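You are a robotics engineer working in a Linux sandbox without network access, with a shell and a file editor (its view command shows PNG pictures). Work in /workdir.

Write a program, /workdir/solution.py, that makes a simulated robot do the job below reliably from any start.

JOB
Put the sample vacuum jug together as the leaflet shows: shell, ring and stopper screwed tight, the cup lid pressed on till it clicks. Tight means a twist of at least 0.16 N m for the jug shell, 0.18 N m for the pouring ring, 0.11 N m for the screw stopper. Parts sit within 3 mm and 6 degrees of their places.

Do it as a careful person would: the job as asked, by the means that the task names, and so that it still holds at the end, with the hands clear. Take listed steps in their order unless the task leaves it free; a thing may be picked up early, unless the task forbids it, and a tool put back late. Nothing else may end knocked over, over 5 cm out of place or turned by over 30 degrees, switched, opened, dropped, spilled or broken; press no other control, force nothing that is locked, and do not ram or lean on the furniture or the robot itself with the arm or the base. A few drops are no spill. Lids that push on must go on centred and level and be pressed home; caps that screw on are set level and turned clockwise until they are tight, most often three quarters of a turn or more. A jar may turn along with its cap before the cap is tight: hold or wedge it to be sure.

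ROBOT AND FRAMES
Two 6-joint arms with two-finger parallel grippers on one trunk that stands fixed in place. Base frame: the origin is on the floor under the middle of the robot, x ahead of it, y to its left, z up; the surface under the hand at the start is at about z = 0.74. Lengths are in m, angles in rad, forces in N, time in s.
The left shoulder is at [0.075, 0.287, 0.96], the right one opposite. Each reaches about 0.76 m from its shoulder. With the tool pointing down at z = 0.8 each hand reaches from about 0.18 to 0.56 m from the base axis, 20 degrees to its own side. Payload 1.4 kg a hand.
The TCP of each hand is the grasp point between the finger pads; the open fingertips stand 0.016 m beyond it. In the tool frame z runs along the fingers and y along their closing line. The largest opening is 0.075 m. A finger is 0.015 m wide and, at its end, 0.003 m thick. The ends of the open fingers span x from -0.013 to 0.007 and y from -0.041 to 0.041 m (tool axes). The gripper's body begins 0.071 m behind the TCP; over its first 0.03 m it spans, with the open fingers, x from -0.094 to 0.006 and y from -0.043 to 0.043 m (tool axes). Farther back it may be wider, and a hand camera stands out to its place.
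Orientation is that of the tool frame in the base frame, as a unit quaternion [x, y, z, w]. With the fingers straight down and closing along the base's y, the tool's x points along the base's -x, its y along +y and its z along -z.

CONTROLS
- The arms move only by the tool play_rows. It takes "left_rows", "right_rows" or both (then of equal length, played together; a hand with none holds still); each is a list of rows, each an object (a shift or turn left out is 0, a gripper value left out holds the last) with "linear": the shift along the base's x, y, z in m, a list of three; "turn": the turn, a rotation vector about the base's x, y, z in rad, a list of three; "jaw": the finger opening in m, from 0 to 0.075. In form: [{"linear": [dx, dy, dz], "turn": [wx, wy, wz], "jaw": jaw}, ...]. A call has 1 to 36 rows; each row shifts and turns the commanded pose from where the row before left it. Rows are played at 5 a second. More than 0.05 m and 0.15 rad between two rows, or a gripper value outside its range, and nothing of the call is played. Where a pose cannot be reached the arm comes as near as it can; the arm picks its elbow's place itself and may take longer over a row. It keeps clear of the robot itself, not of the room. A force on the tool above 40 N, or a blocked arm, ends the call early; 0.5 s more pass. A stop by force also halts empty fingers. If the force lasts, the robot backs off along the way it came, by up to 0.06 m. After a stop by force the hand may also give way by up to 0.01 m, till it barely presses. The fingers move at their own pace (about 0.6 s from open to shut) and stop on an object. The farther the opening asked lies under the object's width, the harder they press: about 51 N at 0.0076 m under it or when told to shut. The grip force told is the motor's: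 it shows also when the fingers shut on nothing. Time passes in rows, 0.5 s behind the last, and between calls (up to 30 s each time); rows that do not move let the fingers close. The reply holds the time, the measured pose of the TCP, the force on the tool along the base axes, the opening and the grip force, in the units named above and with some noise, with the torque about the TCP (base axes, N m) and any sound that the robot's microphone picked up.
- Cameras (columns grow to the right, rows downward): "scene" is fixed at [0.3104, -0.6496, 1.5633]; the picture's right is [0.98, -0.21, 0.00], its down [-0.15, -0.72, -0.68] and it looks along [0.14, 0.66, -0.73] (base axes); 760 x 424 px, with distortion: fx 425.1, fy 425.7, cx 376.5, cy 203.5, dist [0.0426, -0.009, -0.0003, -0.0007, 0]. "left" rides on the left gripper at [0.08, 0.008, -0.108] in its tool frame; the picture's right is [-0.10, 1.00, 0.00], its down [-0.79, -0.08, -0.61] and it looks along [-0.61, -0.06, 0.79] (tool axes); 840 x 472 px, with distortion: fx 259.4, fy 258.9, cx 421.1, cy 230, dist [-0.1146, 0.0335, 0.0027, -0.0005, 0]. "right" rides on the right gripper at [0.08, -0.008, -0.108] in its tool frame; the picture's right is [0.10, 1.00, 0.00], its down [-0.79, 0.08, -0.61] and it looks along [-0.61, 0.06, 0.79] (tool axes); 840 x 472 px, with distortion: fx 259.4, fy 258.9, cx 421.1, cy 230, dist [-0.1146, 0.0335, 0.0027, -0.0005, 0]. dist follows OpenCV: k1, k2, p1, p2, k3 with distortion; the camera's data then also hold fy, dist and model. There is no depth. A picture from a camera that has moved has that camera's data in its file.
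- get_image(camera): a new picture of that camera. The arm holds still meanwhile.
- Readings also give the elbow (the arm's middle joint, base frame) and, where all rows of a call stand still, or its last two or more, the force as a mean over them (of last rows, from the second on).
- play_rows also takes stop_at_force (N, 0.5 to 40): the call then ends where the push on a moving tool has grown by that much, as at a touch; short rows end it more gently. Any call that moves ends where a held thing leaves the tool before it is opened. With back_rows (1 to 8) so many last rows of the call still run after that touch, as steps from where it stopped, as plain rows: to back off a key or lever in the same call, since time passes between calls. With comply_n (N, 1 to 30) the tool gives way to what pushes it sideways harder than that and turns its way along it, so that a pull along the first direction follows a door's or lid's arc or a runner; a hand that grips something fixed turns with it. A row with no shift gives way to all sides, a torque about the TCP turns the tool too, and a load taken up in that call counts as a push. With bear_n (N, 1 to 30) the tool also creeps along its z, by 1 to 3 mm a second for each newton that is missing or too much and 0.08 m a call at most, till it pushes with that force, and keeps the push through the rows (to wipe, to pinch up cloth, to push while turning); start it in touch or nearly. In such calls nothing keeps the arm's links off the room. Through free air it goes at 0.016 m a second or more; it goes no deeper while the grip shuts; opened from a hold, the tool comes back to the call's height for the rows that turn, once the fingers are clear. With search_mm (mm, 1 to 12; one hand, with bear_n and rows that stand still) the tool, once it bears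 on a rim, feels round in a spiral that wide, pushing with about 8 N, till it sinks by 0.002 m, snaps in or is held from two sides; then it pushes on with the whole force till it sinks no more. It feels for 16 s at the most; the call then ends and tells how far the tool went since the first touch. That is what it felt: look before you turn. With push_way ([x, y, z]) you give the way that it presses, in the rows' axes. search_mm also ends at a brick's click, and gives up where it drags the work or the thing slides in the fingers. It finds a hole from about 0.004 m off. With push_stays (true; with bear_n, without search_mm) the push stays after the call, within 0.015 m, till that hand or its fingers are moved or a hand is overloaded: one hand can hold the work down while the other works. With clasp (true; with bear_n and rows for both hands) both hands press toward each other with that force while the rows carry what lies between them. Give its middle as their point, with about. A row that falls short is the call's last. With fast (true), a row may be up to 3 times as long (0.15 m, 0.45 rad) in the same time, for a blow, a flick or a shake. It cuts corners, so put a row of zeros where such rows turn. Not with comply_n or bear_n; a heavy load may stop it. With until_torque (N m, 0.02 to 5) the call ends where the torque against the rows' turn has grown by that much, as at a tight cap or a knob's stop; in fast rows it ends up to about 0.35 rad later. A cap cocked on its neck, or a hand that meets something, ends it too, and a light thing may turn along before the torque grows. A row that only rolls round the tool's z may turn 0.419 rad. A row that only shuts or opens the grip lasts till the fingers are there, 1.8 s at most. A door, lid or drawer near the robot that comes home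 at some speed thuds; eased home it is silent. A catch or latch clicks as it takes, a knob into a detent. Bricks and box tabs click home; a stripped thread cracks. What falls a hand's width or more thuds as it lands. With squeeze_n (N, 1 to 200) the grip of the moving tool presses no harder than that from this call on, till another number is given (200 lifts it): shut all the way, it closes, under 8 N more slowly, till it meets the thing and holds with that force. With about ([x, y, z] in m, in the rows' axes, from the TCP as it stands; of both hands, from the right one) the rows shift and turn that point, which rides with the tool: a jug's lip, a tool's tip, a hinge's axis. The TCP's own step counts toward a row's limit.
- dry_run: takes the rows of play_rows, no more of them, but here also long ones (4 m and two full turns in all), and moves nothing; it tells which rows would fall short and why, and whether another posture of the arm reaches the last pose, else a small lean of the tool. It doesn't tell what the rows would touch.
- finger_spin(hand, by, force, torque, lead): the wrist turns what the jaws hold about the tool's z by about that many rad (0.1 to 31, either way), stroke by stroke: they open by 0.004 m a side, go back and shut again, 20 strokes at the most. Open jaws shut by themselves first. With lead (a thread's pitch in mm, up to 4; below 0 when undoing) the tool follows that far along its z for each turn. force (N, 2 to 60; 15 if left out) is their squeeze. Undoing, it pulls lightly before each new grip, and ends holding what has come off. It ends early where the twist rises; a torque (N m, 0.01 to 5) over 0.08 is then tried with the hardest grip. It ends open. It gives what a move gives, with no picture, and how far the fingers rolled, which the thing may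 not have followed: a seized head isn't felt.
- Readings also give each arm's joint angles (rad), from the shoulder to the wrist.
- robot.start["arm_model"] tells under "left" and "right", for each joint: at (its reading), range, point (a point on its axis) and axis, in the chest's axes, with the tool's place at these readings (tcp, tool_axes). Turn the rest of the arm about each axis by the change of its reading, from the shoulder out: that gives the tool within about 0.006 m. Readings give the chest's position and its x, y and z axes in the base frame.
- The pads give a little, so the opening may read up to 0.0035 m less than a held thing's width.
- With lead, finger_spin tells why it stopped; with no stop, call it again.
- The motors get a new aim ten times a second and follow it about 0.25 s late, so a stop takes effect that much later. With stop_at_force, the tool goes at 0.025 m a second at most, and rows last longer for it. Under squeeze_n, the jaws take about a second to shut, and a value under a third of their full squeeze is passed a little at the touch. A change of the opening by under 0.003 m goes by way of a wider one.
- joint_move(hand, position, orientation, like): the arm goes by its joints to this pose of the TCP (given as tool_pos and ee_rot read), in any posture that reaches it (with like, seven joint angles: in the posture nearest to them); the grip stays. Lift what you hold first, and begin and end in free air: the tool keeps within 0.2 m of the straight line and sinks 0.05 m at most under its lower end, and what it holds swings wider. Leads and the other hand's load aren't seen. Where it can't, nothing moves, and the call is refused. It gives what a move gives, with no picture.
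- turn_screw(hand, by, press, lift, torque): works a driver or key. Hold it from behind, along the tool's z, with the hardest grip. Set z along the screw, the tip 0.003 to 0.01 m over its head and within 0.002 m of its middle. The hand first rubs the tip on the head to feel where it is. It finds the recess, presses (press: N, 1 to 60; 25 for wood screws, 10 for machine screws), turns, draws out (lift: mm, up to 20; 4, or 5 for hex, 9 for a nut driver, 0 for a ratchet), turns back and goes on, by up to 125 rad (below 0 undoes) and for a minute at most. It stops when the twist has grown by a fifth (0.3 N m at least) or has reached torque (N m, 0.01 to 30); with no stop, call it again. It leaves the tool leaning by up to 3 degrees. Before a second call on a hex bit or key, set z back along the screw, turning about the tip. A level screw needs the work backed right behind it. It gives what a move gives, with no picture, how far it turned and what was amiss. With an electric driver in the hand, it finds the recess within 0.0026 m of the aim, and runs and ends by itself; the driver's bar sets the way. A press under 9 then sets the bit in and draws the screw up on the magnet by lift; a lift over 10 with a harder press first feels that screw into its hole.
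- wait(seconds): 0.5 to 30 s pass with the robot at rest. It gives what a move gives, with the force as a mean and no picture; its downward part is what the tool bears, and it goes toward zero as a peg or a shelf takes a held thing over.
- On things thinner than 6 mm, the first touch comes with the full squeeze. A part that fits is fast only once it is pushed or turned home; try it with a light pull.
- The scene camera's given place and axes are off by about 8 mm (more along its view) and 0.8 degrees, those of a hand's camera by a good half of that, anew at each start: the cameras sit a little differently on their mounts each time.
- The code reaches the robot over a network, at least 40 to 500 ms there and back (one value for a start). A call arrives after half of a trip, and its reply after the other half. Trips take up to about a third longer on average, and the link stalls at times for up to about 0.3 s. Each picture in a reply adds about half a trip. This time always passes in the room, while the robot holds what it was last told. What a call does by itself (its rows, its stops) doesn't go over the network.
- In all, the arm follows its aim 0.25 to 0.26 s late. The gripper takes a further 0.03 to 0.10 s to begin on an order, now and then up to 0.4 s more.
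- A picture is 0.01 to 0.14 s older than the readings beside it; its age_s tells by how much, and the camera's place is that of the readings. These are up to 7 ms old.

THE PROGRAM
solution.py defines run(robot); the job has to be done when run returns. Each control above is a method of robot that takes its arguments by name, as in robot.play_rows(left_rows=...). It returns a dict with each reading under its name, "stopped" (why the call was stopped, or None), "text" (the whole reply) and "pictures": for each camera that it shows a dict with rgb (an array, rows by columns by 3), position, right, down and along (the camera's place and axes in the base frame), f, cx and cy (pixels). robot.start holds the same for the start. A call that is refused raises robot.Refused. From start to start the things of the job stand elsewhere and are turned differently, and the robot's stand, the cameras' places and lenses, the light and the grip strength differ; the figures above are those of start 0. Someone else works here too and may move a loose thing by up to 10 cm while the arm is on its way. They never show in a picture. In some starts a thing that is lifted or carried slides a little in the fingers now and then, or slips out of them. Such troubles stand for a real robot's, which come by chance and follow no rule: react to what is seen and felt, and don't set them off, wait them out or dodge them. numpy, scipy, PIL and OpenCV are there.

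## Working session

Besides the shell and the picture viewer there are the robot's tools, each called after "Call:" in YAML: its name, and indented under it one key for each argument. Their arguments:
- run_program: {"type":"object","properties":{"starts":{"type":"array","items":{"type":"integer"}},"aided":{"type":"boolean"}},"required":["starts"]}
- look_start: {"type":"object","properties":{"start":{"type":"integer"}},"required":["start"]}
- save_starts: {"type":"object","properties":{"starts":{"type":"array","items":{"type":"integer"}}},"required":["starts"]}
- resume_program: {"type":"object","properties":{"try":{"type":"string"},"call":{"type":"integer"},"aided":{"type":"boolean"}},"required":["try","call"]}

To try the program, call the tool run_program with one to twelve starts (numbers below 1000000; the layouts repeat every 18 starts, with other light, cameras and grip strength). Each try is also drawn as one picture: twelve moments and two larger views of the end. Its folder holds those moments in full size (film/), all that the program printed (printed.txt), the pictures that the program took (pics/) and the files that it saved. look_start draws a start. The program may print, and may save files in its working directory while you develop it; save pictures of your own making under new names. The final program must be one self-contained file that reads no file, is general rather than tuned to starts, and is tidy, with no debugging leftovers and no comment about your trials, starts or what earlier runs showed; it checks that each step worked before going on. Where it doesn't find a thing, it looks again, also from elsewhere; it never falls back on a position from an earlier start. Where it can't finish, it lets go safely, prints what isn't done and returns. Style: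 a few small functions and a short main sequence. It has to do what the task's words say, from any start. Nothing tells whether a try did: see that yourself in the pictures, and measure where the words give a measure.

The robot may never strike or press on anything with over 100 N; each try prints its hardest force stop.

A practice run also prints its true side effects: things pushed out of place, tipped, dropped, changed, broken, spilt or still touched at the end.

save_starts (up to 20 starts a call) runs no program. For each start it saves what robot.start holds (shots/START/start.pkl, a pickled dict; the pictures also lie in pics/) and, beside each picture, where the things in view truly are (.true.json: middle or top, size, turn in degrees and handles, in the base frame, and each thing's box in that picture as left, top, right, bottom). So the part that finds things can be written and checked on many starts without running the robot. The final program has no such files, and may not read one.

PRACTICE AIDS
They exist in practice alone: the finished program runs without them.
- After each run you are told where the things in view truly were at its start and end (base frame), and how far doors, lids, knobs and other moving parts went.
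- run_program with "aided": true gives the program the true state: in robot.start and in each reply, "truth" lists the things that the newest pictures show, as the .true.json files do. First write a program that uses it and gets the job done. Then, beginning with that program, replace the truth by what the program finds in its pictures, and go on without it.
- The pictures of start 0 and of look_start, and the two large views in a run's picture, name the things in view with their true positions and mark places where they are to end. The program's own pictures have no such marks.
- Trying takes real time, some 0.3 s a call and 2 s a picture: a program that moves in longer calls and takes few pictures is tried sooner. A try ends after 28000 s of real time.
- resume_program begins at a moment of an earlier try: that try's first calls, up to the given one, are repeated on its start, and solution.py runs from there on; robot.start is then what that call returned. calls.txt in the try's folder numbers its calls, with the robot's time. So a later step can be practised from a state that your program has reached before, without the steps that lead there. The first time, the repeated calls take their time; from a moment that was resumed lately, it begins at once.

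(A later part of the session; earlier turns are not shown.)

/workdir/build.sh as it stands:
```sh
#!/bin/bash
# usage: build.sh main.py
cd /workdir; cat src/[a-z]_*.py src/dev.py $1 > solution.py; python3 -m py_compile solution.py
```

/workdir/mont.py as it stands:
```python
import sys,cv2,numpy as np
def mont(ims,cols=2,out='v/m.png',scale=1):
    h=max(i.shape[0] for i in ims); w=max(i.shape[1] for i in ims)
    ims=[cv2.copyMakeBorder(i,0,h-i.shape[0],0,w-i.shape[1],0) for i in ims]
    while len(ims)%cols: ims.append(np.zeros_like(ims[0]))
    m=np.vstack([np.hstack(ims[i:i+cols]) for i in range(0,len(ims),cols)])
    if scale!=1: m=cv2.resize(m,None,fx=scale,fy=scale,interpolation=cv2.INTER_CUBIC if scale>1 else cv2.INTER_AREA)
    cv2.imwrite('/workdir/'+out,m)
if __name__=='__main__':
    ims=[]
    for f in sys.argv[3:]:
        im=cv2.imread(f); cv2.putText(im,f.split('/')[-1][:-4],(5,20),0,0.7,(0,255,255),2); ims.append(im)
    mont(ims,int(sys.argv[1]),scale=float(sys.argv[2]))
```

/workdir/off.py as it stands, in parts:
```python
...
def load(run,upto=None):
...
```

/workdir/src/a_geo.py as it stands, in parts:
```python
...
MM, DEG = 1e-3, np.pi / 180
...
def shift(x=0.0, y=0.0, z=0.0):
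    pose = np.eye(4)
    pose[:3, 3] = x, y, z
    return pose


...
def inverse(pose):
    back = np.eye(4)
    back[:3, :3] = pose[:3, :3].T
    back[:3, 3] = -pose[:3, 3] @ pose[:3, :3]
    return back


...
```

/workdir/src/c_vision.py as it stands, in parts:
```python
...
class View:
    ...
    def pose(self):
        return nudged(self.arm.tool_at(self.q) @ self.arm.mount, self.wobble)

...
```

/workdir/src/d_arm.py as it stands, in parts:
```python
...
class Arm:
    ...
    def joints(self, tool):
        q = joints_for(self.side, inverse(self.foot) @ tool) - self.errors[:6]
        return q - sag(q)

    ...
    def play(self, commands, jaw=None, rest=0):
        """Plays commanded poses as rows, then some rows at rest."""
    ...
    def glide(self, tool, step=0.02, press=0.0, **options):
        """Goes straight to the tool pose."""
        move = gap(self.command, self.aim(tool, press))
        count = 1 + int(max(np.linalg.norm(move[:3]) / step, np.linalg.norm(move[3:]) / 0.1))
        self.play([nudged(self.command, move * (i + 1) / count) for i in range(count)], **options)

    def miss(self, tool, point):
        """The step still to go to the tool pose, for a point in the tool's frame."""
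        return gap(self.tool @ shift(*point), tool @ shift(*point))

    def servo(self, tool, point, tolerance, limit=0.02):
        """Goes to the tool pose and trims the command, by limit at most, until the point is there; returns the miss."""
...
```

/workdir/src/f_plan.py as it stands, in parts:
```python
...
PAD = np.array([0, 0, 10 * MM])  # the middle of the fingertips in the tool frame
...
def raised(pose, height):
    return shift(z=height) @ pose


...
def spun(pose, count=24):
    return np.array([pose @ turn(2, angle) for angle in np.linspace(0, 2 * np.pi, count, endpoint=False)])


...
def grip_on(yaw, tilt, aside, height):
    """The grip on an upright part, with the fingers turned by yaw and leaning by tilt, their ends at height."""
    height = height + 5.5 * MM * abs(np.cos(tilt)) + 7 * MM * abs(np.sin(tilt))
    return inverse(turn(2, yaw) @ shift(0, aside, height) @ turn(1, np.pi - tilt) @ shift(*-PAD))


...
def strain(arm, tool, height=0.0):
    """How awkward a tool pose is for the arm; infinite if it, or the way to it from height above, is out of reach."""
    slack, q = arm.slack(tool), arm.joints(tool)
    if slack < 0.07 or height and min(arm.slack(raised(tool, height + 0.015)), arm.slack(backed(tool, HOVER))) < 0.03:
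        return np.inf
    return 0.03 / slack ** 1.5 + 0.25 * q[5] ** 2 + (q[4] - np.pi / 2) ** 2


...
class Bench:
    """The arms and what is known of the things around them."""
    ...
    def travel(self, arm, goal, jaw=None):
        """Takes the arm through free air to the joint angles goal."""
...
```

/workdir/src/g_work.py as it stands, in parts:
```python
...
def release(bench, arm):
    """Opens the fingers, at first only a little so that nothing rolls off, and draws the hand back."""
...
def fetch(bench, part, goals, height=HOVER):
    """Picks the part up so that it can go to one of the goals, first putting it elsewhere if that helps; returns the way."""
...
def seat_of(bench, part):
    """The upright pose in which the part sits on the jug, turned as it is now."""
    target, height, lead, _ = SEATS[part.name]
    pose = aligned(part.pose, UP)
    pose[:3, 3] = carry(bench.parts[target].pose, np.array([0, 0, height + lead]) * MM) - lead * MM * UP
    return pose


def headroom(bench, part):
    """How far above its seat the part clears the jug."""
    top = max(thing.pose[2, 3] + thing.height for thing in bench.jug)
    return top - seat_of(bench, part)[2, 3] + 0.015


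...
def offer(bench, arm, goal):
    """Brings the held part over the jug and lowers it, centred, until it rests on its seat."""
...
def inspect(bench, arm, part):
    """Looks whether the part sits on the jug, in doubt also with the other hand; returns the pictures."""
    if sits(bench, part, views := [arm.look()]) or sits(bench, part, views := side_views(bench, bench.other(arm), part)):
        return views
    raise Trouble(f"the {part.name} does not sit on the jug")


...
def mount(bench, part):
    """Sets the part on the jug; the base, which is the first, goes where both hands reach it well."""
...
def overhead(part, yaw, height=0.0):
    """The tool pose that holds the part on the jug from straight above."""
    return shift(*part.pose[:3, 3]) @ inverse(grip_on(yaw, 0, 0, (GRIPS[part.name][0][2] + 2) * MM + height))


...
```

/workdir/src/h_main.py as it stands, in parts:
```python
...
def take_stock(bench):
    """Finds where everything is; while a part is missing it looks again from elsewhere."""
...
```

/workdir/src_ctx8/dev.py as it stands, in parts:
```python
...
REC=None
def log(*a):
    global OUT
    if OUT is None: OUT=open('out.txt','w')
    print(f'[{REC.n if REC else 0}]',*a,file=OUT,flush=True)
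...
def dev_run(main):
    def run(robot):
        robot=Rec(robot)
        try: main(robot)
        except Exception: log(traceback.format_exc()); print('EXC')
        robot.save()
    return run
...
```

View /workdir/runs/020_start101/film.png

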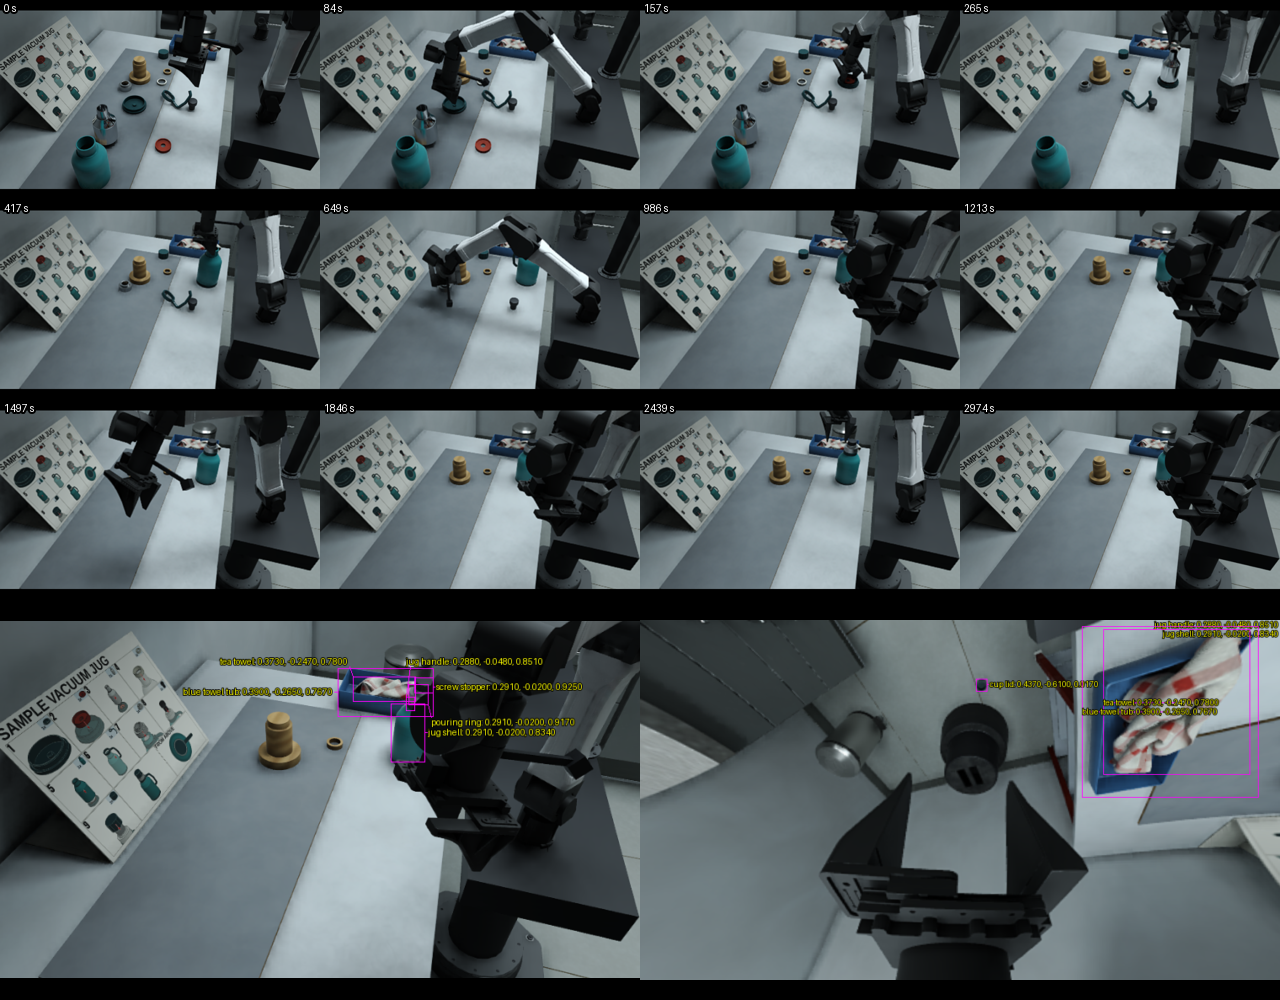

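```bash
cd /workdir; python3 - <<'E'
import pickle,glob,numpy as np
for d in sorted(glob.glob('runs/01[4-9]*_*')+glob.glob('runs/02*_*')):
    try: start,calls=pickle.load(open(f'{d}/rec.pkl','rb'))
    except Exception: continue
    for n,(c,k,r) in enumerate(calls):
        if 'out of reach' in r.get('text','') or r.get('stopped'):
            h='left' if 'left_rows' in k else 'right'
            p=next((calls[i][2][h+'_tool_pos'] for i in range(n-1,-1,-1) if h+'_tool_pos' in calls[i][2]),None)
            print(d[5:],n+1,len(k.get(h+'_rows',[])),p,r[h+'_tool_pos'],[l[:200] for l in r['text'].split('\n') if 'reach' in l or 'stopped' in l])
E
```

```text
016_start36 442 25 [0.5238, 0.2777, 0.9584] [0.4774, 0.2126, 1.0682] ['stopped in row 8 (left hand): the held thing left the tool; the commanded pose is now the measured one']
016_start42 198 2 [0.1929, 0.2496, 0.8037] [0.1959, 0.2561, 0.7915] ["left hand out of reach, approached as far as the arm can: row 2 (row 2: the arm would meet the robot's body; short by 0.01 m and 0.0 rad)"]
016_start42 199 1 [0.1959, 0.2561, 0.7915] [0.1959, 0.2562, 0.7915] ["left hand out of reach, approached as far as the arm can: row 1 (row 1: the arm would meet the robot's body; short by 0.007 m and 0.0 rad)"]
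016_start42 252 2 [0.193, 0.2499, 0.8037] [0.194, 0.2549, 0.7951] ["left hand out of reach, approached as far as the arm can: row 1 (row 1: the arm would meet the robot's body; short by 0.003 m and 0.0 rad)"]
016_start42 253 1 [0.194, 0.2549, 0.7951] [0.1939, 0.2549, 0.7951] ["left hand out of reach, approached as far as the arm can: row 1 (row 1: the arm would meet the robot's body; short by 0.008 m and 0.0 rad)"]
016_start42 274 8 [0.468, 0.4497, 1.0604] [0.5072, 0.2584, 1.05] ['left hand out of reach, approached as far as the arm can: row 6 (row 6: joint 4 at its end (1 is at the shoulder); short by 0.038 m and 0.07 rad)']
016_start42 280 12 [0.2951, 0.0532, 1.0281] [0.2773, 0.1307, 1.0378] ['left hand out of reach, approached as far as the arm can: row 7 (row 7: joint 4 at its end (1 is at the shoulder); short by 0.006 m and 0.07 rad)']
016_start42 308 12 [0.5165, 0.2405, 1.039] [0.4673, 0.0916, 1.0491] ['left hand out of reach, approached as far as the arm can: row 8 (row 8: joint 4 at its end (1 is at the shoulder); short by 0.022 m and 0.122 rad)']
016_start48 849 5 [0.4246, -0.2522, 0.7716] [0.4227, -0.252, 0.8179] ['stopped in row 5 (right hand): the held thing left the tool; the commanded pose is now the measured one']
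017_start54 93 36 [0.3691, -0.0879, 0.8178] [0.0961, 0.0345, 1.2144] ["right hand out of reach, approached as far as the arm can: row 33 (row 33: the arm would meet the robot's body; short by 0.034 m and 0.087 rad)"]
017_start54 94 6 [0.0961, 0.0345, 1.2144] [0.096, 0.0345, 1.2144] ["right hand out of reach, approached as far as the arm can: row 1 (row 1: the arm would meet the robot's body; short by 0.03 m and 0.087 rad)"]
017_start54 96 22 [0.096, 0.0345, 1.2144] [0.302, -0.1031, 1.229] ['right hand out of reach, approached as far as the arm can: row 7 (row 7: joint 4 at its end (1 is at the shoulder); short by 0.012 m and 0.035 rad)']
017_start54 107 16 [0.3858, 0.0036, 1.0283] [0.302, 0.0115, 1.0041] ['left hand out of reach, approached as far as the arm can: row 10 (row 10: the arm would meet the other arm; short by 0.007 m and 0.122 rad)']
017_start54 114 7 [0.302, -0.1031, 1.229] [0.3824, -0.0615, 1.2323] ['right hand out of reach, approached as far as the arm can: row 4 (row 4: joint 4 at its end (1 is at the shoulder); short by 0.031 m and 0.122 rad)']
017_start54 116 7 [0.3824, -0.0615, 1.2323] [0.3919, -0.0594, 1.2348] ['right hand out of reach, approached as far as the arm can: row 1 (row 1: joint 4 at its end (1 is at the shoulder); short by 0.032 m and 0.105 rad)']
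017_start54 118 8 [0.3919, -0.0594, 1.2348] [0.4017, -0.038, 1.2372] ['right hand out of reach, approached as far as the arm can: row 1 (row 1: joint 4 at its end (1 is at the shoulder); short by 0.021 m and 0.035 rad)']
017_start54 120 12 [0.4017, -0.038, 1.2372] [0.314, 0.0589, 1.2322] ['right hand out of reach, approached as far as the arm can: row 6 (row 6: joint 4 at its end (1 is at the shoulder); short by 0.005 m and 0.017 rad)']
017_start54 122 16 [0.314, 0.0589, 1.2322] [0.2443, 0.0627, 1.2038] ['right hand out of reach, approached as far as the arm can: row 8 (row 8: joint 4 at its end (1 is at the shoulder); short by 0.004 m and 0.07 rad)']
017_start54 124 12 [0.2443, 0.0627, 1.2038] [0.241, 0.0138, 1.2026] ['right hand out of reach, approached as far as the arm can: row 4 (row 4: joint 4 at its end (1 is at the shoulder); short by 0.007 m and 0.07 rad)']
017_start54 184 12 [0.5069, -0.1214, 1.1938] [0.4485, 0.0056, 1.2098] ["right hand out of reach, approached as far as the arm can: row 7 (row 7: the arm can't take that pose from this posture; short by 0.018 m and 0.105 rad)"]
017_start54 186 16 [0.4485, 0.0056, 1.2098] [0.3624, 0.0267, 1.1863] ['right hand out of reach, approached as far as the arm can: row 11 (row 11: joint 4 at its end (1 is at the shoulder); short by 0.003 m and 0.07 rad)']
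017_start54 210 7 [0.3835, -0.3518, 1.2005] [0.5446, -0.3181, 1.2146] ["right hand out of reach, approached as far as the arm can: row 5 (row 5: the arm can't take that pose from this posture; short by 0.011 m and 0.035 rad)"]
017_start54 212 8 [0.5446, -0.3181, 1.2146] [0.5644, -0.2889, 1.1973] ["right hand out of reach, approached as far as the arm can: row 1 (row 1: the arm can't take that pose from this posture; short by 0.01 m and 0.017 rad)"]
017_start54 214 12 [0.5644, -0.2889, 1.1973] [0.44, -0.1405, 1.2157] ['right hand out of reach, approached as far as the arm can: row 9 (row 9: joint 4 at its end (1 is at the shoulder); short by 0.015 m and 0.087 rad)']
017_start54 218 12 [0.3163, -0.1658, 1.1795] [0.327, -0.1954, 1.1865] ['right hand out of reach, approached as far as the arm can: row 3 (row 3: joint 4 at its end (1 is at the shoulder); short by 0.008 m and 0.07 rad)']
017_start54 220 12 [0.327, -0.1954, 1.1865] [0.3536, -0.233, 1.1947] ['right hand out of reach, approached as far as the arm can: row 3 (row 3: joint 4 at its end (1 is at the shoulder); short by 0.006 m and 0.035 rad)']
017_start54 240 6 [0.2287, -0.5176, 1.1582] [0.3272, -0.4808, 1.1533] ['right hand out of reach, approached as far as the arm can: row 4 (row 4: joint 4 at its end (1 is at the shoulder); short by 0.01 m and 0.052 rad)']
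017_start54 246 12 [0.525, -0.2472, 1.1455] [0.4984, -0.1151, 1.1666] ['right hand out of reach, approached as far as the arm can: row 6 (row 6: joint 4 at its end (1 is at the shoulder); short by 0.007 m and 0.035 rad)']
017_start54 250 12 [0.361, -0.1232, 1.1206] [0.3632, -0.1415, 1.1226] ['right hand out of reach, approached as far as the arm can: row 2 (row 2: joint 4 at its end (1 is at the shoulder); short by 0.007 m and 0.07 rad)']
017_start54 252 12 [0.3632, -0.1415, 1.1226] [0.376, -0.1936, 1.1282] ['right hand out of reach, approached as far as the arm can: row 4 (row 4: joint 6 at its end (1 is at the shoulder); short by 0.015 m and 0.105 rad)']
017_start54 254 14 [0.376, -0.1936, 1.1282] [0.2789, -0.4014, 1.0993] ['right hand out of reach, approached as far as the arm can: row 12 (row 12: joint 4 at its end (1 is at the shoulder); short by 0.009 m and 0.07 rad)']
017_start54 272 7 [0.2784, -0.4019, 1.0988] [0.3386, -0.3783, 1.0974] ['right hand out of reach, approached as far as the arm can: row 3 (row 3: joint 4 at its end (1 is at the shoulder); short by 0.008 m and 0.035 rad)']
017_start54 278 12 [0.5526, -0.129, 1.0975] [0.5222, -0.0513, 1.1116] ['right hand out of reach, approached as far as the arm can: row 4 (row 4: joint 4 at its end (1 is at the shoulder); short by 0.012 m and 0.052 rad)']
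017_start54 280 16 [0.5222, -0.0513, 1.1116] [0.4091, -0.0678, 1.0683] ['right hand out of reach, approached as far as the arm can: row 10 (row 10: joint 6 at its end (1 is at the shoulder); short by 0.007 m and 0.105 rad)']
017_start54 282 12 [0.4091, -0.0678, 1.0683] [0.4131, -0.0883, 1.0678] ['right hand out of reach, approached as far as the arm can: row 3 (row 3: joint 4 at its end (1 is at the shoulder); short by 0.013 m and 0.122 rad)']
017_start54 284 12 [0.4131, -0.0883, 1.0678] [0.4123, -0.1146, 1.0681] ['right hand out of reach, approached as far as the arm can: row 2 (row 2: joint 6 at its end (1 is at the shoulder); short by 0.012 m and 0.07 rad)']
017_start54 286 14 [0.4123, -0.1146, 1.0681] [0.3766, -0.2676, 1.048] ['right hand out of reach, approached as far as the arm can: row 8 (row 8: joint 4 at its end (1 is at the shoulder); short by 0.011 m and 0.07 rad)']
017_start57 96 19 [0.119, 0.0535, 1.2508] [0.0633, -0.0132, 1.1415] ["right hand out of reach, approached as far as the arm can: row 9 (row 9: the arm would meet the robot's body; short by 0.006 m and 0.035 rad)"]
017_start57 98 31 [0.0633, -0.0132, 1.1415] [0.07, 0.0235, 1.1955] ["right hand out of reach, approached as far as the arm can: row 4 (row 4: the arm would meet the robot's body; short by 0.028 m and 0.122 rad)"]
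017_start57 118 7 [0.1727, 0.0735, 1.1929] [0.2697, 0.0634, 1.1942] ['right hand out of reach, approached as far as the arm can: row 3 (row 3: joint 4 at its end (1 is at the shoulder); short by 0.01 m and 0.035 rad)']
017_start57 120 8 [0.2697, 0.0634, 1.1942] [0.2803, 0.0786, 1.1986] ['right hand out of reach, approached as far as the arm can: row 1 (row 1: joint 4 at its end (1 is at the shoulder); short by 0.03 m and 0.052 rad)']
017_start57 122 12 [0.2803, 0.0786, 1.1986] [0.1847, 0.2555, 1.2088] ['right hand out of reach, approached as far as the arm can: row 10 (row 10: the arm would meet the other arm; short by 0.01 m and 0.07 rad)']
017_start57 124 16 [0.1847, 0.2555, 1.2088] [0.1842, 0.2555, 1.2098] ['right hand out of reach, approached as far as the arm can: row 1 (row 1: the arm would meet the other arm; short by 0.012 m and 0.122 rad)']
017_start57 126 12 [0.1842, 0.2555, 1.2098] [0.1783, 0.2057, 1.2105] ['right hand out of reach, approached as far as the arm can: row 5 (row 5: joint 6 at its end (1 is at the shoulder); short by 0.011 m and 0.122 rad)']
017_start57 130 14 [0.2404, 0.0563, 1.2504] [0.1918, -0.0964, 1.2348] ['right hand out of reach, approached as far as the arm can: row 8 (row 8: joint 5 at its end (1 is at the shoulder); short by 0.008 m and 0.052 rad)']
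017_start57 139 16 [0.3447, -0.0322, 1.0246] [0.2566, -0.0059, 1.0025] ['left hand out of reach, approached as far as the arm can: row 12 (row 12: the arm would meet the other arm; short by 0.007 m and 0.122 rad)']
017_start57 148 7 [0.3254, 0.0146, 1.2256] [0.4866, 0.0474, 1.2386] ['right hand out of reach, approached as far as the arm can: row 5 (row 5: the arm is stretched; short by 0.011 m and 0.035 rad)']
017_start57 150 8 [0.4866, 0.0474, 1.2386] [0.4892, 0.0514, 1.2288] ['right hand out of reach, approached as far as the arm can: row 1 (row 1: the arm is stretched; short by 0.035 m and 0.07 rad)']
017_start57 160 16 [0.3238, -0.0403, 1.2748] [0.225, -0.3164, 1.243] ['right hand out of reach, approached as far as the arm can: row 15 (row 15: joint 4 at its end (1 is at the shoulder); short by 0.021 m and 0.122 rad)']
017_start57 240 7 [0.3597, -0.2048, 1.238] [0.5116, -0.179, 1.2495] ["right hand out of reach, approached as far as the arm can: row 5 (row 5: the arm can't take that pose from this posture; short by 0.021 m and 0.07 rad)"]
017_start57 242 8 [0.5116, -0.179, 1.2495] [0.5086, -0.0304, 1.238] ['right hand out of reach, approached as far as the arm can: row 4 (row 4: the arm is stretched; short by 0.01 m and 0.017 rad)']
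017_start57 250 12 [0.2539, 0.008, 1.2372] [0.3415, -0.1136, 1.2748] ['right hand out of reach, approached as far as the arm can: row 10 (row 10: joint 4 at its end (1 is at the shoulder); short by 0.01 m and 0.07 rad)']
017_start59 236 36 [0.3617, -0.0962, 0.8088] [0.1084, 0.022, 1.2778] ["right hand out of reach, approached as far as the arm can: row 33 (row 33: the arm would meet the robot's body; short by 0.037 m and 0.087 rad)"]
017_start59 239 36 [0.1638, -0.0126, 1.0422] [0.0604, -0.0427, 1.4509] ["right hand out of reach, approached as far as the arm can: row 12 (row 12: the arm would meet the robot's body; short by 0.011 m and 0.017 rad)"]
017_start59 240 5 [0.0604, -0.0427, 1.4509] [0.06, -0.044, 1.4512] ["right hand out of reach, approached as far as the arm can: row 1 (row 1: the arm would meet the robot's body; short by 0.029 m and 0.07 rad)"]
017_start59 365 36 [0.06, -0.0445, 1.4512] [0.211, 0.0056, 1.4964] ['right hand out of reach, approached as far as the arm can: row 6 (row 6: the arm is stretched; short by 0.021 m and 0.052 rad)']
017_start59 368 31 [0.1665, 0.0111, 1.4344] [0.2297, -0.0023, 1.5287] ['right hand out of reach, approached as far as the arm can: row 4 (row 4: the arm is stretched; short by 0.027 m and 0.087 rad)']
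017_start59 370 15 [0.2297, -0.0023, 1.5287] [0.2309, -0.0038, 1.5275] ['right hand out of reach, approached as far as the arm can: row 1 (row 1: the arm is stretched; short by 0.033 m and 0.105 rad)']
017_start59 392 6 [0.2309, -0.0042, 1.5284] [0.2504, 0.0002, 1.5253] ['right hand out of reach, approached as far as the arm can: row 1 (row 1: the arm is stretched; short by 0.01 m and 0.035 rad)']
017_start59 394 7 [0.2504, 0.0002, 1.5253] [0.2519, -0.0007, 1.5244] ['right hand out of reach, approached as far as the arm can: row 1 (row 1: the arm is stretched; short by 0.031 m and 0.122 rad)']
017_start59 396 8 [0.2519, -0.0007, 1.5244] [0.2552, 0.0059, 1.5222] ['right hand out of reach, approached as far as the arm can: row 1 (row 1: the arm is stretched; short by 0.031 m and 0.052 rad)']
017_start59 398 12 [0.2552, 0.0059, 1.5222] [0.1904, 0.1774, 1.5299] ['right hand out of reach, approached as far as the arm can: row 9 (row 9: the arm is stretched; short by 0.016 m and 0.087 rad)']
017_start59 400 16 [0.1904, 0.1774, 1.5299] [0.1342, 0.1818, 1.5124] ['right hand out of reach, approached as far as the arm can: row 6 (row 6: the arm is stretched; short by 0.009 m and 0.122 rad)']
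017_start59 402 12 [0.1342, 0.1818, 1.5124] [0.1383, 0.1701, 1.5137] ["right hand out of reach, approached as far as the arm can: row 2 (row 2: the arm would meet the robot's body; short by 0.013 m and 0.122 rad)"]
017_start59 404 12 [0.1383, 0.1701, 1.5137] [0.1749, 0.067, 1.5319] ['right hand out of reach, approached as far as the arm can: row 7 (row 7: the arm is stretched; short by 0.004 m and 0.035 rad)']
017_start59 406 14 [0.1749, 0.067, 1.5319] [0.1174, -0.1075, 1.5296] ['right hand out of reach, approached as far as the arm can: row 11 (row 11: joint 4 at its end (1 is at the shoulder); short by 0.01 m and 0.07 rad)']
017_start59 434 36 [0.113, -0.0997, 1.5218] [0.1131, -0.0998, 1.5218] ['right hand out of reach, approached as far as the arm can: row 1 (row 1: the arm is stretched; short by 0.03 m and 0.14 rad)']
017_start59 435 22 [0.1131, -0.0998, 1.5218] [0.1134, -0.0979, 1.5201] ['right hand out of reach, approached as far as the arm can: row 1 (row 1: the arm is stretched; short by 0.037 m and 0.052 rad)']
017_start59 437 33 [0.1134, -0.0979, 1.5201] [0.1134, -0.0979, 1.5201] ['right hand out of reach, approached as far as the arm can: row 1 (row 1: the arm is stretched; short by 0.04 m and 0.122 rad)']
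017_start59 439 20 [0.1134, -0.0979, 1.5201] [0.132, -0.1344, 1.5339] ["right hand out of reach, approached as far as the arm can: row 2 (row 2: the arm can't take that pose from this posture; short by 0.034 m and 0.087 rad)"]
017_start59 445 36 [0.1353, -0.1373, 1.5339] [0.1352, -0.1368, 1.5359] ['right hand out of reach, approached as far as the arm can: row 1 (row 1: the arm is stretched; short by 0.007 m and 0.105 rad)']
< truncated lines 72-180 >
...ar as the arm can: row 8 (row 8: the arm can't take that pose from this posture; short by 0.018 m and 0.105 rad)"]
017_start70 853 18 [0.122, -0.1284, 1.3149] [0.1314, -0.1176, 1.3065] ["right hand out of reach, approached as far as the arm can: row 1 (row 1: the arm can't take that pose from this posture; short by 0.007 m and 0.035 rad)"]
017_start70 856 18 [0.1315, -0.1198, 1.3115] [0.1204, -0.1326, 1.3238] ["right hand out of reach, approached as far as the arm can: row 1 (row 1: the arm can't take that pose from this posture; short by 0.014 m and 0.052 rad)"]
017_start70 872 6 [0.1352, -0.1408, 1.3156] [0.1366, -0.136, 1.3178] ["right hand out of reach, approached as far as the arm can: row 1 (row 1: the arm can't take that pose from this posture; short by 0.022 m and 0.105 rad)"]
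017_start70 874 7 [0.1366, -0.136, 1.3178] [0.139, -0.1378, 1.3214] ["right hand out of reach, approached as far as the arm can: row 1 (row 1: the arm can't take that pose from this posture; short by 0.032 m and 0.122 rad)"]
017_start70 876 8 [0.139, -0.1378, 1.3214] [0.1676, 0.0944, 1.3063] ['stopped in row 8 (right hand): the arm was blocked; the commanded pose is now the measured one']
017_start71 112 36 [0.3453, -0.0773, 0.8359] [0.0483, 0.0564, 1.3689] ["right hand out of reach, approached as far as the arm can: row 28 (row 28: the arm would meet the robot's body; short by 0.03 m and 0.087 rad)"]
017_start71 113 21 [0.0483, 0.0564, 1.3689] [0.0465, 0.053, 1.3678] ["right hand out of reach, approached as far as the arm can: row 1 (row 1: the arm would meet the robot's body; short by 0.027 m and 0.087 rad)"]
017_start71 115 36 [0.0465, 0.053, 1.3678] [0.2111, 0.0721, 1.5416] ['right hand out of reach, approached as far as the arm can: row 7 (row 7: the arm is stretched; short by 0.014 m and 0.017 rad)']
017_start71 124 28 [0.2107, 0.0714, 1.5423] [0.2134, 0.0707, 1.5414] ['right hand out of reach, approached as far as the arm can: row 1 (row 1: the arm is stretched; short by 0.03 m and 0.087 rad)']
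017_start71 126 35 [0.2134, 0.0707, 1.5414] [0.2151, 0.072, 1.5399] ['right hand out of reach, approached as far as the arm can: row 1 (row 1: the arm is stretched; short by 0.041 m and 0.052 rad)']
017_start71 128 20 [0.2151, 0.072, 1.5399] [0.2168, 0.0681, 1.5406] ['right hand out of reach, approached as far as the arm can: row 1 (row 1: the arm is stretched; short by 0.033 m and 0.087 rad)']
017_start71 218 36 [0.2174, 0.0673, 1.541] [0.2179, 0.0675, 1.5402] ['right hand out of reach, approached as far as the arm can: row 1 (row 1: the arm is stretched; short by 0.032 m and 0.087 rad)']
017_start71 219 8 [0.2179, 0.0675, 1.5402] [0.0469, 0.1195, 1.386] ["right hand out of reach, approached as far as the arm can: row 7 (row 7: the arm would meet the robot's body; short by 0.026 m and 0.07 rad)"]
017_start71 221 36 [0.0469, 0.1195, 1.386] [0.04, 0.1523, 1.4104] ["right hand out of reach, approached as far as the arm can: row 2 (row 2: the arm would meet the robot's body; short by 0.011 m and 0.017 rad)"]
017_start71 223 36 [0.04, 0.1523, 1.4104] [0.0643, 0.18, 1.4779] ["right hand out of reach, approached as far as the arm can: row 3 (row 3: the arm would meet the robot's body; short by 0.013 m and 0.035 rad)"]
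017_start71 224 10 [0.0643, 0.18, 1.4779] [0.0585, 0.1691, 1.4647] ["right hand out of reach, approached as far as the arm can: row 1 (row 1: the arm would meet the robot's body; short by 0.017 m and 0.052 rad)"]
017_start71 232 36 [0.0583, 0.1696, 1.4639] [0.1709, 0.1774, 1.5023] ['right hand out of reach, approached as far as the arm can: row 5 (row 5: the arm is stretched; short by 0.033 m and 0.087 rad)']
017_start71 233 23 [0.1709, 0.1774, 1.5023] [0.3795, 0.108, 0.9635] ['right hand out of reach, approached as far as the arm can: row 21 (row 21: the arm would meet the other arm; short by 0.036 m and 0.087 rad)']
017_start71 235 36 [0.3795, 0.108, 0.9635] [0.4787, 0.1966, 1.2462] ['right hand out of reach, approached as far as the arm can: row 13 (row 13: the arm is stretched; short by 0.022 m and 0.052 rad)']
017_start71 236 9 [0.4787, 0.1966, 1.2462] [0.4926, 0.2298, 1.1647] ['right hand out of reach, approached as far as the arm can: row 3 (row 3: the arm would meet the other arm; short by 0.027 m and 0.07 rad)']
017_start71 238 20 [0.4926, 0.2298, 1.1647] [0.4931, 0.2293, 1.1651] ['right hand out of reach, approached as far as the arm can: row 1 (row 1: the arm would meet the other arm; short by 0.041 m and 0.087 rad)']
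017_start71 240 1 [0.2462, -0.005, 0.9335] [0.2486, -0.0042, 0.9337] ['left hand out of reach, approached as far as the arm can: row 1 (row 1: the arm would meet the other arm; short by 0.003 m and 0.017 rad)']
017_start71 241 1 [0.2486, -0.0042, 0.9337] [0.2495, -0.0035, 0.9336] ['left hand out of reach, approached as far as the arm can: row 1 (row 1: the arm would meet the other arm; short by 0.01 m and 0.0 rad)']
017_start71 242 1 [0.2495, -0.0035, 0.9336] [0.2495, -0.0035, 0.9337] ['left hand out of reach, approached as far as the arm can: row 1 (row 1: the arm would meet the other arm; short by 0.009 m and 0.0 rad)']
017_start71 243 1 [0.2495, -0.0035, 0.9337] [0.2496, -0.0035, 0.9338] ['left hand out of reach, approached as far as the arm can: row 1 (row 1: the arm would meet the other arm; short by 0.009 m and 0.0 rad)']
017_start71 244 1 [0.2496, -0.0035, 0.9338] [0.2496, -0.0036, 0.9338] ['left hand out of reach, approached as far as the arm can: row 1 (row 1: the arm would meet the other arm; short by 0.009 m and 0.0 rad)']
017_start71 245 1 [0.2496, -0.0036, 0.9338] [0.2496, -0.0036, 0.9339] ['left hand out of reach, approached as far as the arm can: row 1 (row 1: the arm would meet the other arm; short by 0.008 m and 0.0 rad)']
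017_start71 246 1 [0.2496, -0.0036, 0.9339] [0.2496, -0.0036, 0.9339] ['left hand out of reach, approached as far as the arm can: row 1 (row 1: the arm would meet the other arm; short by 0.009 m and 0.0 rad)']
017_start71 247 1 [0.2496, -0.0036, 0.9339] [0.2497, -0.0036, 0.934] ['left hand out of reach, approached as far as the arm can: row 1 (row 1: the arm would meet the other arm; short by 0.008 m and 0.0 rad)']
017_start71 249 1 [0.2504, -0.0042, 0.935] [0.2477, -0.0028, 0.9369] ['left hand out of reach, approached as far as the arm can: row 1 (row 1: the arm would meet the other arm; short by 0.005 m and 0.035 rad)']
017_start71 252 3 [0.2486, -0.004, 0.9389] [0.2486, -0.004, 0.939] ['left hand out of reach, approached as far as the arm can: row 1 (row 1: the arm would meet the other arm; short by 0.019 m and 0.0 rad)']
017_start71 254 28 [0.4927, 0.2291, 1.1665] [0.4927, 0.2291, 1.1669] ['right hand out of reach, approached as far as the arm can: row 1 (row 1: the arm would meet the other arm; short by 0.03 m and 0.07 rad)']
017_start71 256 36 [0.4927, 0.2291, 1.1669] [0.4927, 0.2291, 1.1669] ['right hand out of reach, approached as far as the arm can: row 1 (row 1: the arm would meet the other arm; short by 0.033 m and 0.052 rad)']
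017_start71 257 7 [0.4927, 0.2291, 1.1669] [0.4927, 0.2291, 1.167] ['right hand out of reach, approached as far as the arm can: row 2 (row 2: the arm would meet the other arm; short by 0.031 m and 0.105 rad)']
017_start71 259 19 [0.4927, 0.2291, 1.167] [0.4927, 0.2291, 1.1671] ['right hand out of reach, approached as far as the arm can: row 1 (row 1: the arm would meet the other arm; short by 0.038 m and 0.122 rad)']
017_start71 261 4 [0.2586, -0.0273, 0.9158] [0.2582, -0.0284, 0.9169] ["left hand out of reach, approached as far as the arm can: row 1 (row 1: the arm can't take that pose from this posture; short by 0.0 m and 0.07 rad)"]
017_start71 279 8 [0.4183, 0.4821, 0.9803] [0.4611, 0.3255, 0.9738] ['left hand out of reach, approached as far as the arm can: row 5 (row 5: the arm would meet the other arm; short by 0.035 m and 0.052 rad)']
017_start71 281 12 [0.4611, 0.3255, 0.9738] [0.4611, 0.3256, 0.9737] ['left hand out of reach, approached as far as the arm can: row 1 (row 1: the arm would meet the other arm; short by 0.023 m and 0.122 rad)']
017_start71 283 16 [0.4611, 0.3256, 0.9737] [0.4607, 0.3258, 0.9735] ['left hand out of reach, approached as far as the arm can: row 1 (row 1: the arm would meet the other arm; short by 0.011 m and 0.105 rad)']
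017_start71 285 12 [0.4607, 0.3258, 0.9735] [0.4326, 0.4159, 0.9868] ['left hand out of reach, approached as far as the arm can: row 9 (row 9: joint 4 at its end (1 is at the shoulder); short by 0.006 m and 0.087 rad)']
017_start71 289 14 [0.489, 0.5672, 1.0265] [0.4498, 0.6928, 1.0057] ["left hand out of reach, approached as far as the arm can: row 7 (row 7: the arm can't take that pose from this posture; short by 0.009 m and 0.052 rad)"]
017_start71 290 6 [0.4919, 0.2287, 1.1704] [0.5065, 0.2318, 1.1852] ['right hand out of reach, approached as far as the arm can: row 1 (row 1: the arm is stretched; short by 0.008 m and 0.035 rad)']
017_start71 292 7 [0.5065, 0.2318, 1.1852] [0.5084, 0.2321, 1.1725] ['right hand out of reach, approached as far as the arm can: row 1 (row 1: the arm is stretched; short by 0.034 m and 0.122 rad)']
017_start71 294 8 [0.5084, 0.2321, 1.1725] [0.5083, 0.2321, 1.1764] ['right hand out of reach, approached as far as the arm can: row 1 (row 1: the arm is stretched; short by 0.039 m and 0.07 rad)']
017_start71 296 12 [0.5083, 0.2321, 1.1764] [0.5076, 0.24, 1.1599] ['right hand out of reach, approached as far as the arm can: row 1 (row 1: the arm is stretched; short by 0.012 m and 0.052 rad)']
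017_start71 298 16 [0.5076, 0.24, 1.1599] [0.4891, 0.2411, 1.1842] ['right hand out of reach, approached as far as the arm can: row 2 (row 2: the arm is stretched; short by 0.01 m and 0.122 rad)']
017_start71 300 12 [0.4891, 0.2411, 1.1842] [0.4722, 0.1613, 1.1832] ['right hand out of reach, approached as far as the arm can: row 7 (row 7: the arm is stretched; short by 0.003 m and 0.052 rad)']
017_start71 305 8 [0.4498, 0.6932, 1.0085] [0.4499, 0.693, 1.0078] ["left hand out of reach, approached as far as the arm can: row 1 (row 1: the arm can't take that pose from this posture; short by 0.027 m and 0.122 rad)"]
017_start71 307 7 [0.4499, 0.693, 1.0078] [0.4809, 0.6917, 1.0099] ["left hand out of reach, approached as far as the arm can: row 2 (row 2: the arm can't take that pose from this posture; short by 0.036 m and 0.122 rad)"]
017_start71 317 12 [0.2005, 0.4192, 0.9925] [0.2466, 0.4788, 1.0056] ['left hand out of reach, approached as far as the arm can: row 5 (row 5: joint 4 at its end (1 is at the shoulder); short by 0.009 m and 0.052 rad)']
017_start71 319 16 [0.2466, 0.4788, 1.0056] [0.2299, 0.6529, 0.9862] ['left hand out of reach, approached as far as the arm can: row 9 (row 9: joint 4 at its end (1 is at the shoulder); short by 0.023 m and 0.122 rad)']
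017_start71 324 8 [0.7035, -0.0585, 1.2059] [0.699, -0.0571, 1.2176] ['right hand out of reach, approached as far as the arm can: row 1 (row 1: the arm is stretched; short by 0.037 m and 0.07 rad)']
017_start71 326 12 [0.699, -0.0571, 1.2176] [0.6028, 0.0756, 1.2101] ['right hand out of reach, approached as far as the arm can: row 8 (row 8: the arm is stretched; short by 0.008 m and 0.052 rad)']
017_start71 335 5 [0.2295, 0.6529, 0.9859] [0.2308, 0.6518, 0.9851] ['left hand out of reach, approached as far as the arm can: row 1 (row 1: joint 4 at its end (1 is at the shoulder); short by 0.017 m and 0.087 rad)']
017_start71 337 7 [0.2308, 0.6518, 0.9851] [0.3792, 0.6906, 0.9893] ['left hand out of reach, approached as far as the arm can: row 5 (row 5: joint 4 at its end (1 is at the shoulder); short by 0.023 m and 0.07 rad)']
017_start71 347 12 [0.2404, 0.3267, 0.9771] [0.2665, 0.4617, 1.0054] ['left hand out of reach, approached as far as the arm can: row 9 (row 9: joint 4 at its end (1 is at the shoulder); short by 0.009 m and 0.052 rad)']
017_start71 354 8 [0.684, -0.5074, 1.2123] [0.7047, -0.4651, 1.216] ['right hand out of reach, approached as far as the arm can: row 2 (row 2: the arm is stretched; short by 0.03 m and 0.052 rad)']
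017_start71 356 12 [0.7047, -0.4651, 1.216] [0.6659, -0.2632, 1.212] ['right hand out of reach, approached as far as the arm can: row 10 (row 10: the arm is stretched; short by 0.007 m and 0.035 rad)']
017_start71 384 7 [0.5215, -0.584, 1.1959] [0.6603, -0.5824, 1.2148] ['right hand out of reach, approached as far as the arm can: row 5 (row 5: the arm is stretched; short by 0.037 m and 0.122 rad)']
017_start71 444 7 [0.4333, -0.6649, 1.1897] [0.5963, -0.7061, 1.2047] ['right hand out of reach, approached as far as the arm can: row 5 (row 5: the arm is stretched; short by 0.007 m and 0.017 rad)']
018_start80 369 2 [0.2038, 0.5153, 1.0182] [0.2037, 0.5155, 1.0181] ['stopped in row 1 (right hand): the held thing left the tool; the commanded pose is now the measured one']
018_start83 42 31 [0.5303, 0.309, 0.8179] [0.3011, 0.0402, 0.8235] ['stopped in row 31 (left hand): the held thing left the tool; the commanded pose is now the measured one']
018_start83 148 5 [0.3546, 0.5148, 0.7581] [0.3556, 0.5136, 0.8053] ['stopped in row 5 (left hand): the held thing left the tool; the commanded pose is now the measured one']
018_start87 808 31 [0.1388, 0.0757, 1.0638] [0.1766, 0.1654, 1.2442] ["left hand out of reach, approached as far as the arm can: row 6 (row 6: the arm can't take that pose from this posture; short by 0.009 m and 0.035 rad)"]
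018_start87 811 36 [0.2804, 0.1035, 1.0029] [0.3797, -0.4602, 0.8256] ['stopped in row 36 (right hand): the held thing left the tool; the commanded pose is now the measured one']
018_start87 1261 1 [0.2895, 0.1222, 0.9699] [0.2985, 0.1133, 0.9793] ['stopped in row 1 (left hand): the force on the tool passed its limit at 41 N (the readings are from after the stop); the commanded pose is now the measured one']
020_start101 777 28 [0.532, -0.1458, 0.828] [0.5311, -0.0583, 1.1319] ['stopped in row 18 (right hand): the held thing left the tool; the commanded pose is now the measured one']
020_start90 441 1 [0.27, 0.0771, 0.9387] [0.27, 0.077, 0.9387] ['left hand out of reach, approached as far as the arm can: row 1 (row 1: joint 4 at its end (1 is at the shoulder); short by 0.005 m and 0.017 rad)']
020_start95 606 3 [0.2756, -0.0028, 0.9369] [0.2754, -0.0019, 0.9816] ['left hand out of reach, approached as far as the arm can: row 3 (row 3: joint 4 at its end (1 is at the shoulder); short by 0.009 m and 0.0 rad)']
020_start96 101 1 [0.1974, 0.2611, 0.7869] [0.1964, 0.2627, 0.7893] ['stopped in row 1 (left hand): the held thing left the tool; the commanded pose is now the measured one']
020_start99 551 3 [0.3407, -0.0273, 0.8633] [0.3328, -0.0138, 0.8641] ['left hand out of reach, approached as far as the arm can: row 2 (row 2: joint 4 at its end (1 is at the shoulder); short by 0.017 m and 0.017 rad)']
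```

```bash
cd /workdir; sed -n '/\[101\]/,/\[104\] TROUBLE/p' runs/020_start99/out.txt | cut -c1-200;  sed -n '/\[322\]/,/\[334\] TROUBLE/p' runs/020_start96/out.txt | cut -c1-200; sed -n '/\[223\]/,/\[226\] TROUBLE/p' runs/020_start93/out.txt | cut -c1-200; grep -n -A12 "def ck" off.py; cat smoke.py
```

```text
[101]   loose 1 0.43
[101]   loose 3 0.44
[101]  measure liner 0.43 [ 0.192  0.425  0.223  0.285 -0.624 -0.01 ] off truth [ 0.451  0.444 -0.753] lean 0.5/1 age 0
[102]   viewpoint right 0.31 87 [ 0.213  0.492  2.056  0.591  1.072 -0.175]
[102]   viewpoint right 3.22 21 [ 1.359 -0.675  2.801  0.053  1.724  0.688]
[104] TROUBLE no free way for the arm
[322]   loose 0.3 0.65
[322]   loose 1 0.65
[322]   loose 3 0.65
[322]  measure shell 0.65 [-0.664  1.109 -0.986  0.234  0.184  0.005] off truth [-1.889  1.376  0.776] lean 0.9/1 age 0
[322]  jug seal 3 [0.49 0.63] [-1.577  0.316 -0.03 ]
[322]  aligned shell est [  0.583   0.815 187.941] true [1. 1.] (mid est [2.106 0.229]) ages 0,0 off truth [-1.827  1.257  0.421] lean 1.0/1 age 0
[329]   viewpoint right 0.38 94 [ 0.342  0.364  2.065  0.433  1.12  -0.129]
[329]   viewpoint right 2.07 13 [ 1.505 -0.562  2.764 -0.103  2.132  1.001]
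[334] TROUBLE no free way for the arm
[223]   loose 1 0.6
[223]   loose 3 0.6
[223]  measure shell 0.6 [-0.407  0.532 -0.033  0.335 -0.086  0.037] off truth [-2.206 -0.338 -0.443] lean 6.5/6 age 0
[224]   viewpoint right 0.15 49 [ 1.408 -0.258  2.094  0.755  1.681 -0.229]
[224]   viewpoint right 1.13 132 [ 0.5    0.543  0.991  1.349  0.978 -0.846]
[226] TROUBLE no free way for the arm
60:def ck(path):
61-    n,truth,b=_U(open(path,'rb')).load(); b.board=Board(b.board.pose)
62-    for p in b.parts.values(): at=p.picked_at; p.__init__(p.name,p.pose); p.picked_at=at
63-    for a in b.arms:
64-        if not hasattr(a,'finder'): a.finder=next(v for v in kept(os.path.dirname(path)+'/keep/032_survey.pkl')[0] if v.arm.name==a.name); a.finder.arm=a
65-    return b,truth
66-keep=checkpoint=lambda *a:None; off_truth=true_gap=lambda p:''
# runs solution.py against a crude kinematic stand-in, only to catch crashes. usage: smoke.py RUN CALL
import sys,os,pickle,numpy as np,glob
sys.path.insert(0,'/workdir')
os.makedirs('/tmp/smoke',exist_ok=True); os.chdir('/tmp/smoke')
import solution as S
from scipy.spatial.transform import Rotation
start,calls=pickle.load(open(f'/workdir/runs/{sys.argv[1]}/rec.pkl','rb'))
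n=int(sys.argv[2]); last=start
for c in calls[:n]:
    if 'left_tool_pos' in c[2]: last=c[2]
pics=pickle.load(open('/workdir/shots/0/start.pkl','rb'))['pictures']
class Robot:
    Refused=type('Refused',(Exception,),{})
    def __init__(s):
        s.start=start; s.T={h:S.links(S.SIDE[h],np.delete(last[h+'_joint angles'],2))[-1] for h in S.SIDE}; s.w={h:last[h+'_width'] for h in S.SIDE}
        st=pickle.load(open('/workdir/shots/0/start.pkl','rb'))
        s.M={h:S.inverse(S.links(S.SIDE[h],np.delete(st[h+'_joint angles'],2))[-1])@S.camera_pose(pics[h]) for h in S.SIDE}
    def reply(s):
        r={'stopped':None,'text':'','clock':0}
        for h,T in s.T.items():
            r.update({h+'_tool_pos':T[:3,3].tolist(),h+'_joint angles':np.insert(S.joints_for(S.SIDE[h],T),2,0).tolist(),h+'_width':s.w[h],h+'_contact_force':[0,0,0],h+'_moment':[0,0,0],h+'_grasp_force':50})
        return r
    def play_rows(s,**k):
        for h in S.SIDE:
            rows=k.get(h+'_rows') or []
            assert len(rows)<=36
            for r in rows:
                st=np.r_[r.get('linear',[0,0,0]),r.get('turn',[0,0,0])]
                assert np.linalg.norm(st[:3])<=0.05 and np.linalg.norm(st[3:])<=0.15,st
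                s.T[h]=S.nudged(s.T[h],st.astype(float))
                if 'jaw' in r: s.w[h]=r['jaw'] or 0.04
        import json; json.dumps(k)
        return s.reply()
    def wait(s,seconds): return s.reply()
    def get_image(s,camera):
        p=dict(pics[camera]); p['rgb']=p['rgb']*0+100
        if camera!='scene':
            C=s.T[camera]@s.M[camera]; p.update(position=C[:3,3],right=C[:3,0],down=C[:3,1],along=C[:3,2])
        return {'pictures':{camera:p}}
S.adjust=lambda views,doubts,*a,**k:{t:0.6 for t in doubts}
S.colour_share=lambda *a:1
S.seated=lambda *a:True
def gf(arm,part,width): arm.play([],jaw=width,rest=1); R.closed=R.calls
S.shut_on=gf
R=Robot(); R.calls=0; R.closed=0
_rep=R.reply
def rep():
    r=_rep(); R.calls+=1
    if R.calls%90>70:
        for h in S.SIDE: r[h+'_moment']=[0,0,0.1+0.02*(R.calls%90-70)]
        r['heard']='snap'
    return r
R.reply=rep
def main(robot):
    bench=S.resumed(f'/workdir/runs/{sys.argv[1]}/ck_{sys.argv[4]}.pkl',robot)
    for a in bench.arms: R.T[a.name]=a.command.copy()
    S.withdraw(bench); S.assemble(bench); S.log('done')
S.dev_run(main)(R); out=open('out.txt').read().split('\n'); print(len(out)); print('\n'.join(l[:200] for l in out[-int(sys.argv[3]) if len(sys.argv)>3 else -6:]))
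```

```bash
cd /workdir; cat > e14.py <<'E'
def main(robot):
    bench=Bench(robot); take_stock(bench)
    ring,cup=bench.parts['ring'],bench.parts['cup']
    mount(bench,ring)
    Z=lambda:(REC.truth['ring']['foot_top_z'],REC.truth['cup']['foot_top_z'],REC.truth['cup']['tilt'],REC.truth['ring']['yaw'],REC.truth['cup']['yaw'])
    _,(arm,_,_),goal=fetch(bench,cup,spun(seat_of(bench,cup)),headroom(bench,cup))
    offer(bench,arm,goal); log('X rests',Z(),arm.heard)
    in_grip=int(os.getcwd()[-1])%3==0
    if in_grip:
        tool=arm.tool
        for press in range(6,22,3):
            arm.glide(tool,0.008,press); log('X grip press',press,arm.force,Z(),arm.heard,arm.miss(tool,PAD)/np.repeat([MM,DEG],3))
    release(bench,arm); bench.jug.append(cup); log('X released',Z(),arm.heard)
    def touching(yaw, height=0.0):
        return shift(*cup.pose[:3, 3]) @ inverse(grip_on(yaw, 15 * DEG, 0, cup.height + height)) @ shift(-5 * MM)
    yaw=min(np.arange(-180,180,10)*DEG,key=lambda y:strain(arm,touching(y,0.02)))
    cup.pose=raised(seat_of(bench,cup),1.5*MM)
    bench.travel(arm,arm.joints(touching(yaw,0.02)),jaw=cup.radius); inspect(bench,arm,cup)
    arm.servo(touching(yaw,8*MM),PAD,1*MM)
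    for press in (2,3,3,4,4,5,6,7,8,12,15,18):
        if arm.heard: break
        arm.glide(touching(yaw),0.008,press); log('X touch',press,arm.force,Z(),arm.heard)
        arm.glide(touching(yaw,6*MM),0.008); log('X   off',Z(),arm.heard)
    def pull():
        y=min(np.arange(-180,180,10)*DEG,key=lambda y:strain(arm,overhead(cup,y,0.03)))
        bench.travel(arm,arm.joints(overhead(cup,y,0.03)),jaw=0.075)
        arm.servo(overhead(cup,y),PAD,1*MM); arm.play([],jaw=0,rest=1)
        arm.glide(overhead(cup,y,0.025),0.005,rest=3); log('X PULLED',Z(),arm.heard,arm.force)
        arm.glide(overhead(cup,y,0.002),0.005); arm.play([],jaw=0.075,rest=3); arm.glide(overhead(cup,y,0.04)); log('X down',Z(),arm.heard)
    arm.glide(touching(yaw,0.02),0.008)
    pull()
    bench.travel(arm,arm.joints(touching(yaw,0.02)),jaw=cup.radius); arm.servo(touching(yaw,8*MM),PAD,1*MM)
    for press in range(6,31,6):
        arm.glide(touching(yaw),0.008,press); log('X press',press,arm.force,Z(),arm.heard)
    arm.glide(touching(yaw,0.02),0.008); log('X end',Z(),arm.heard)
run=dev_run(main)
E
./build.sh e14.py
```

```text
(no output)
```

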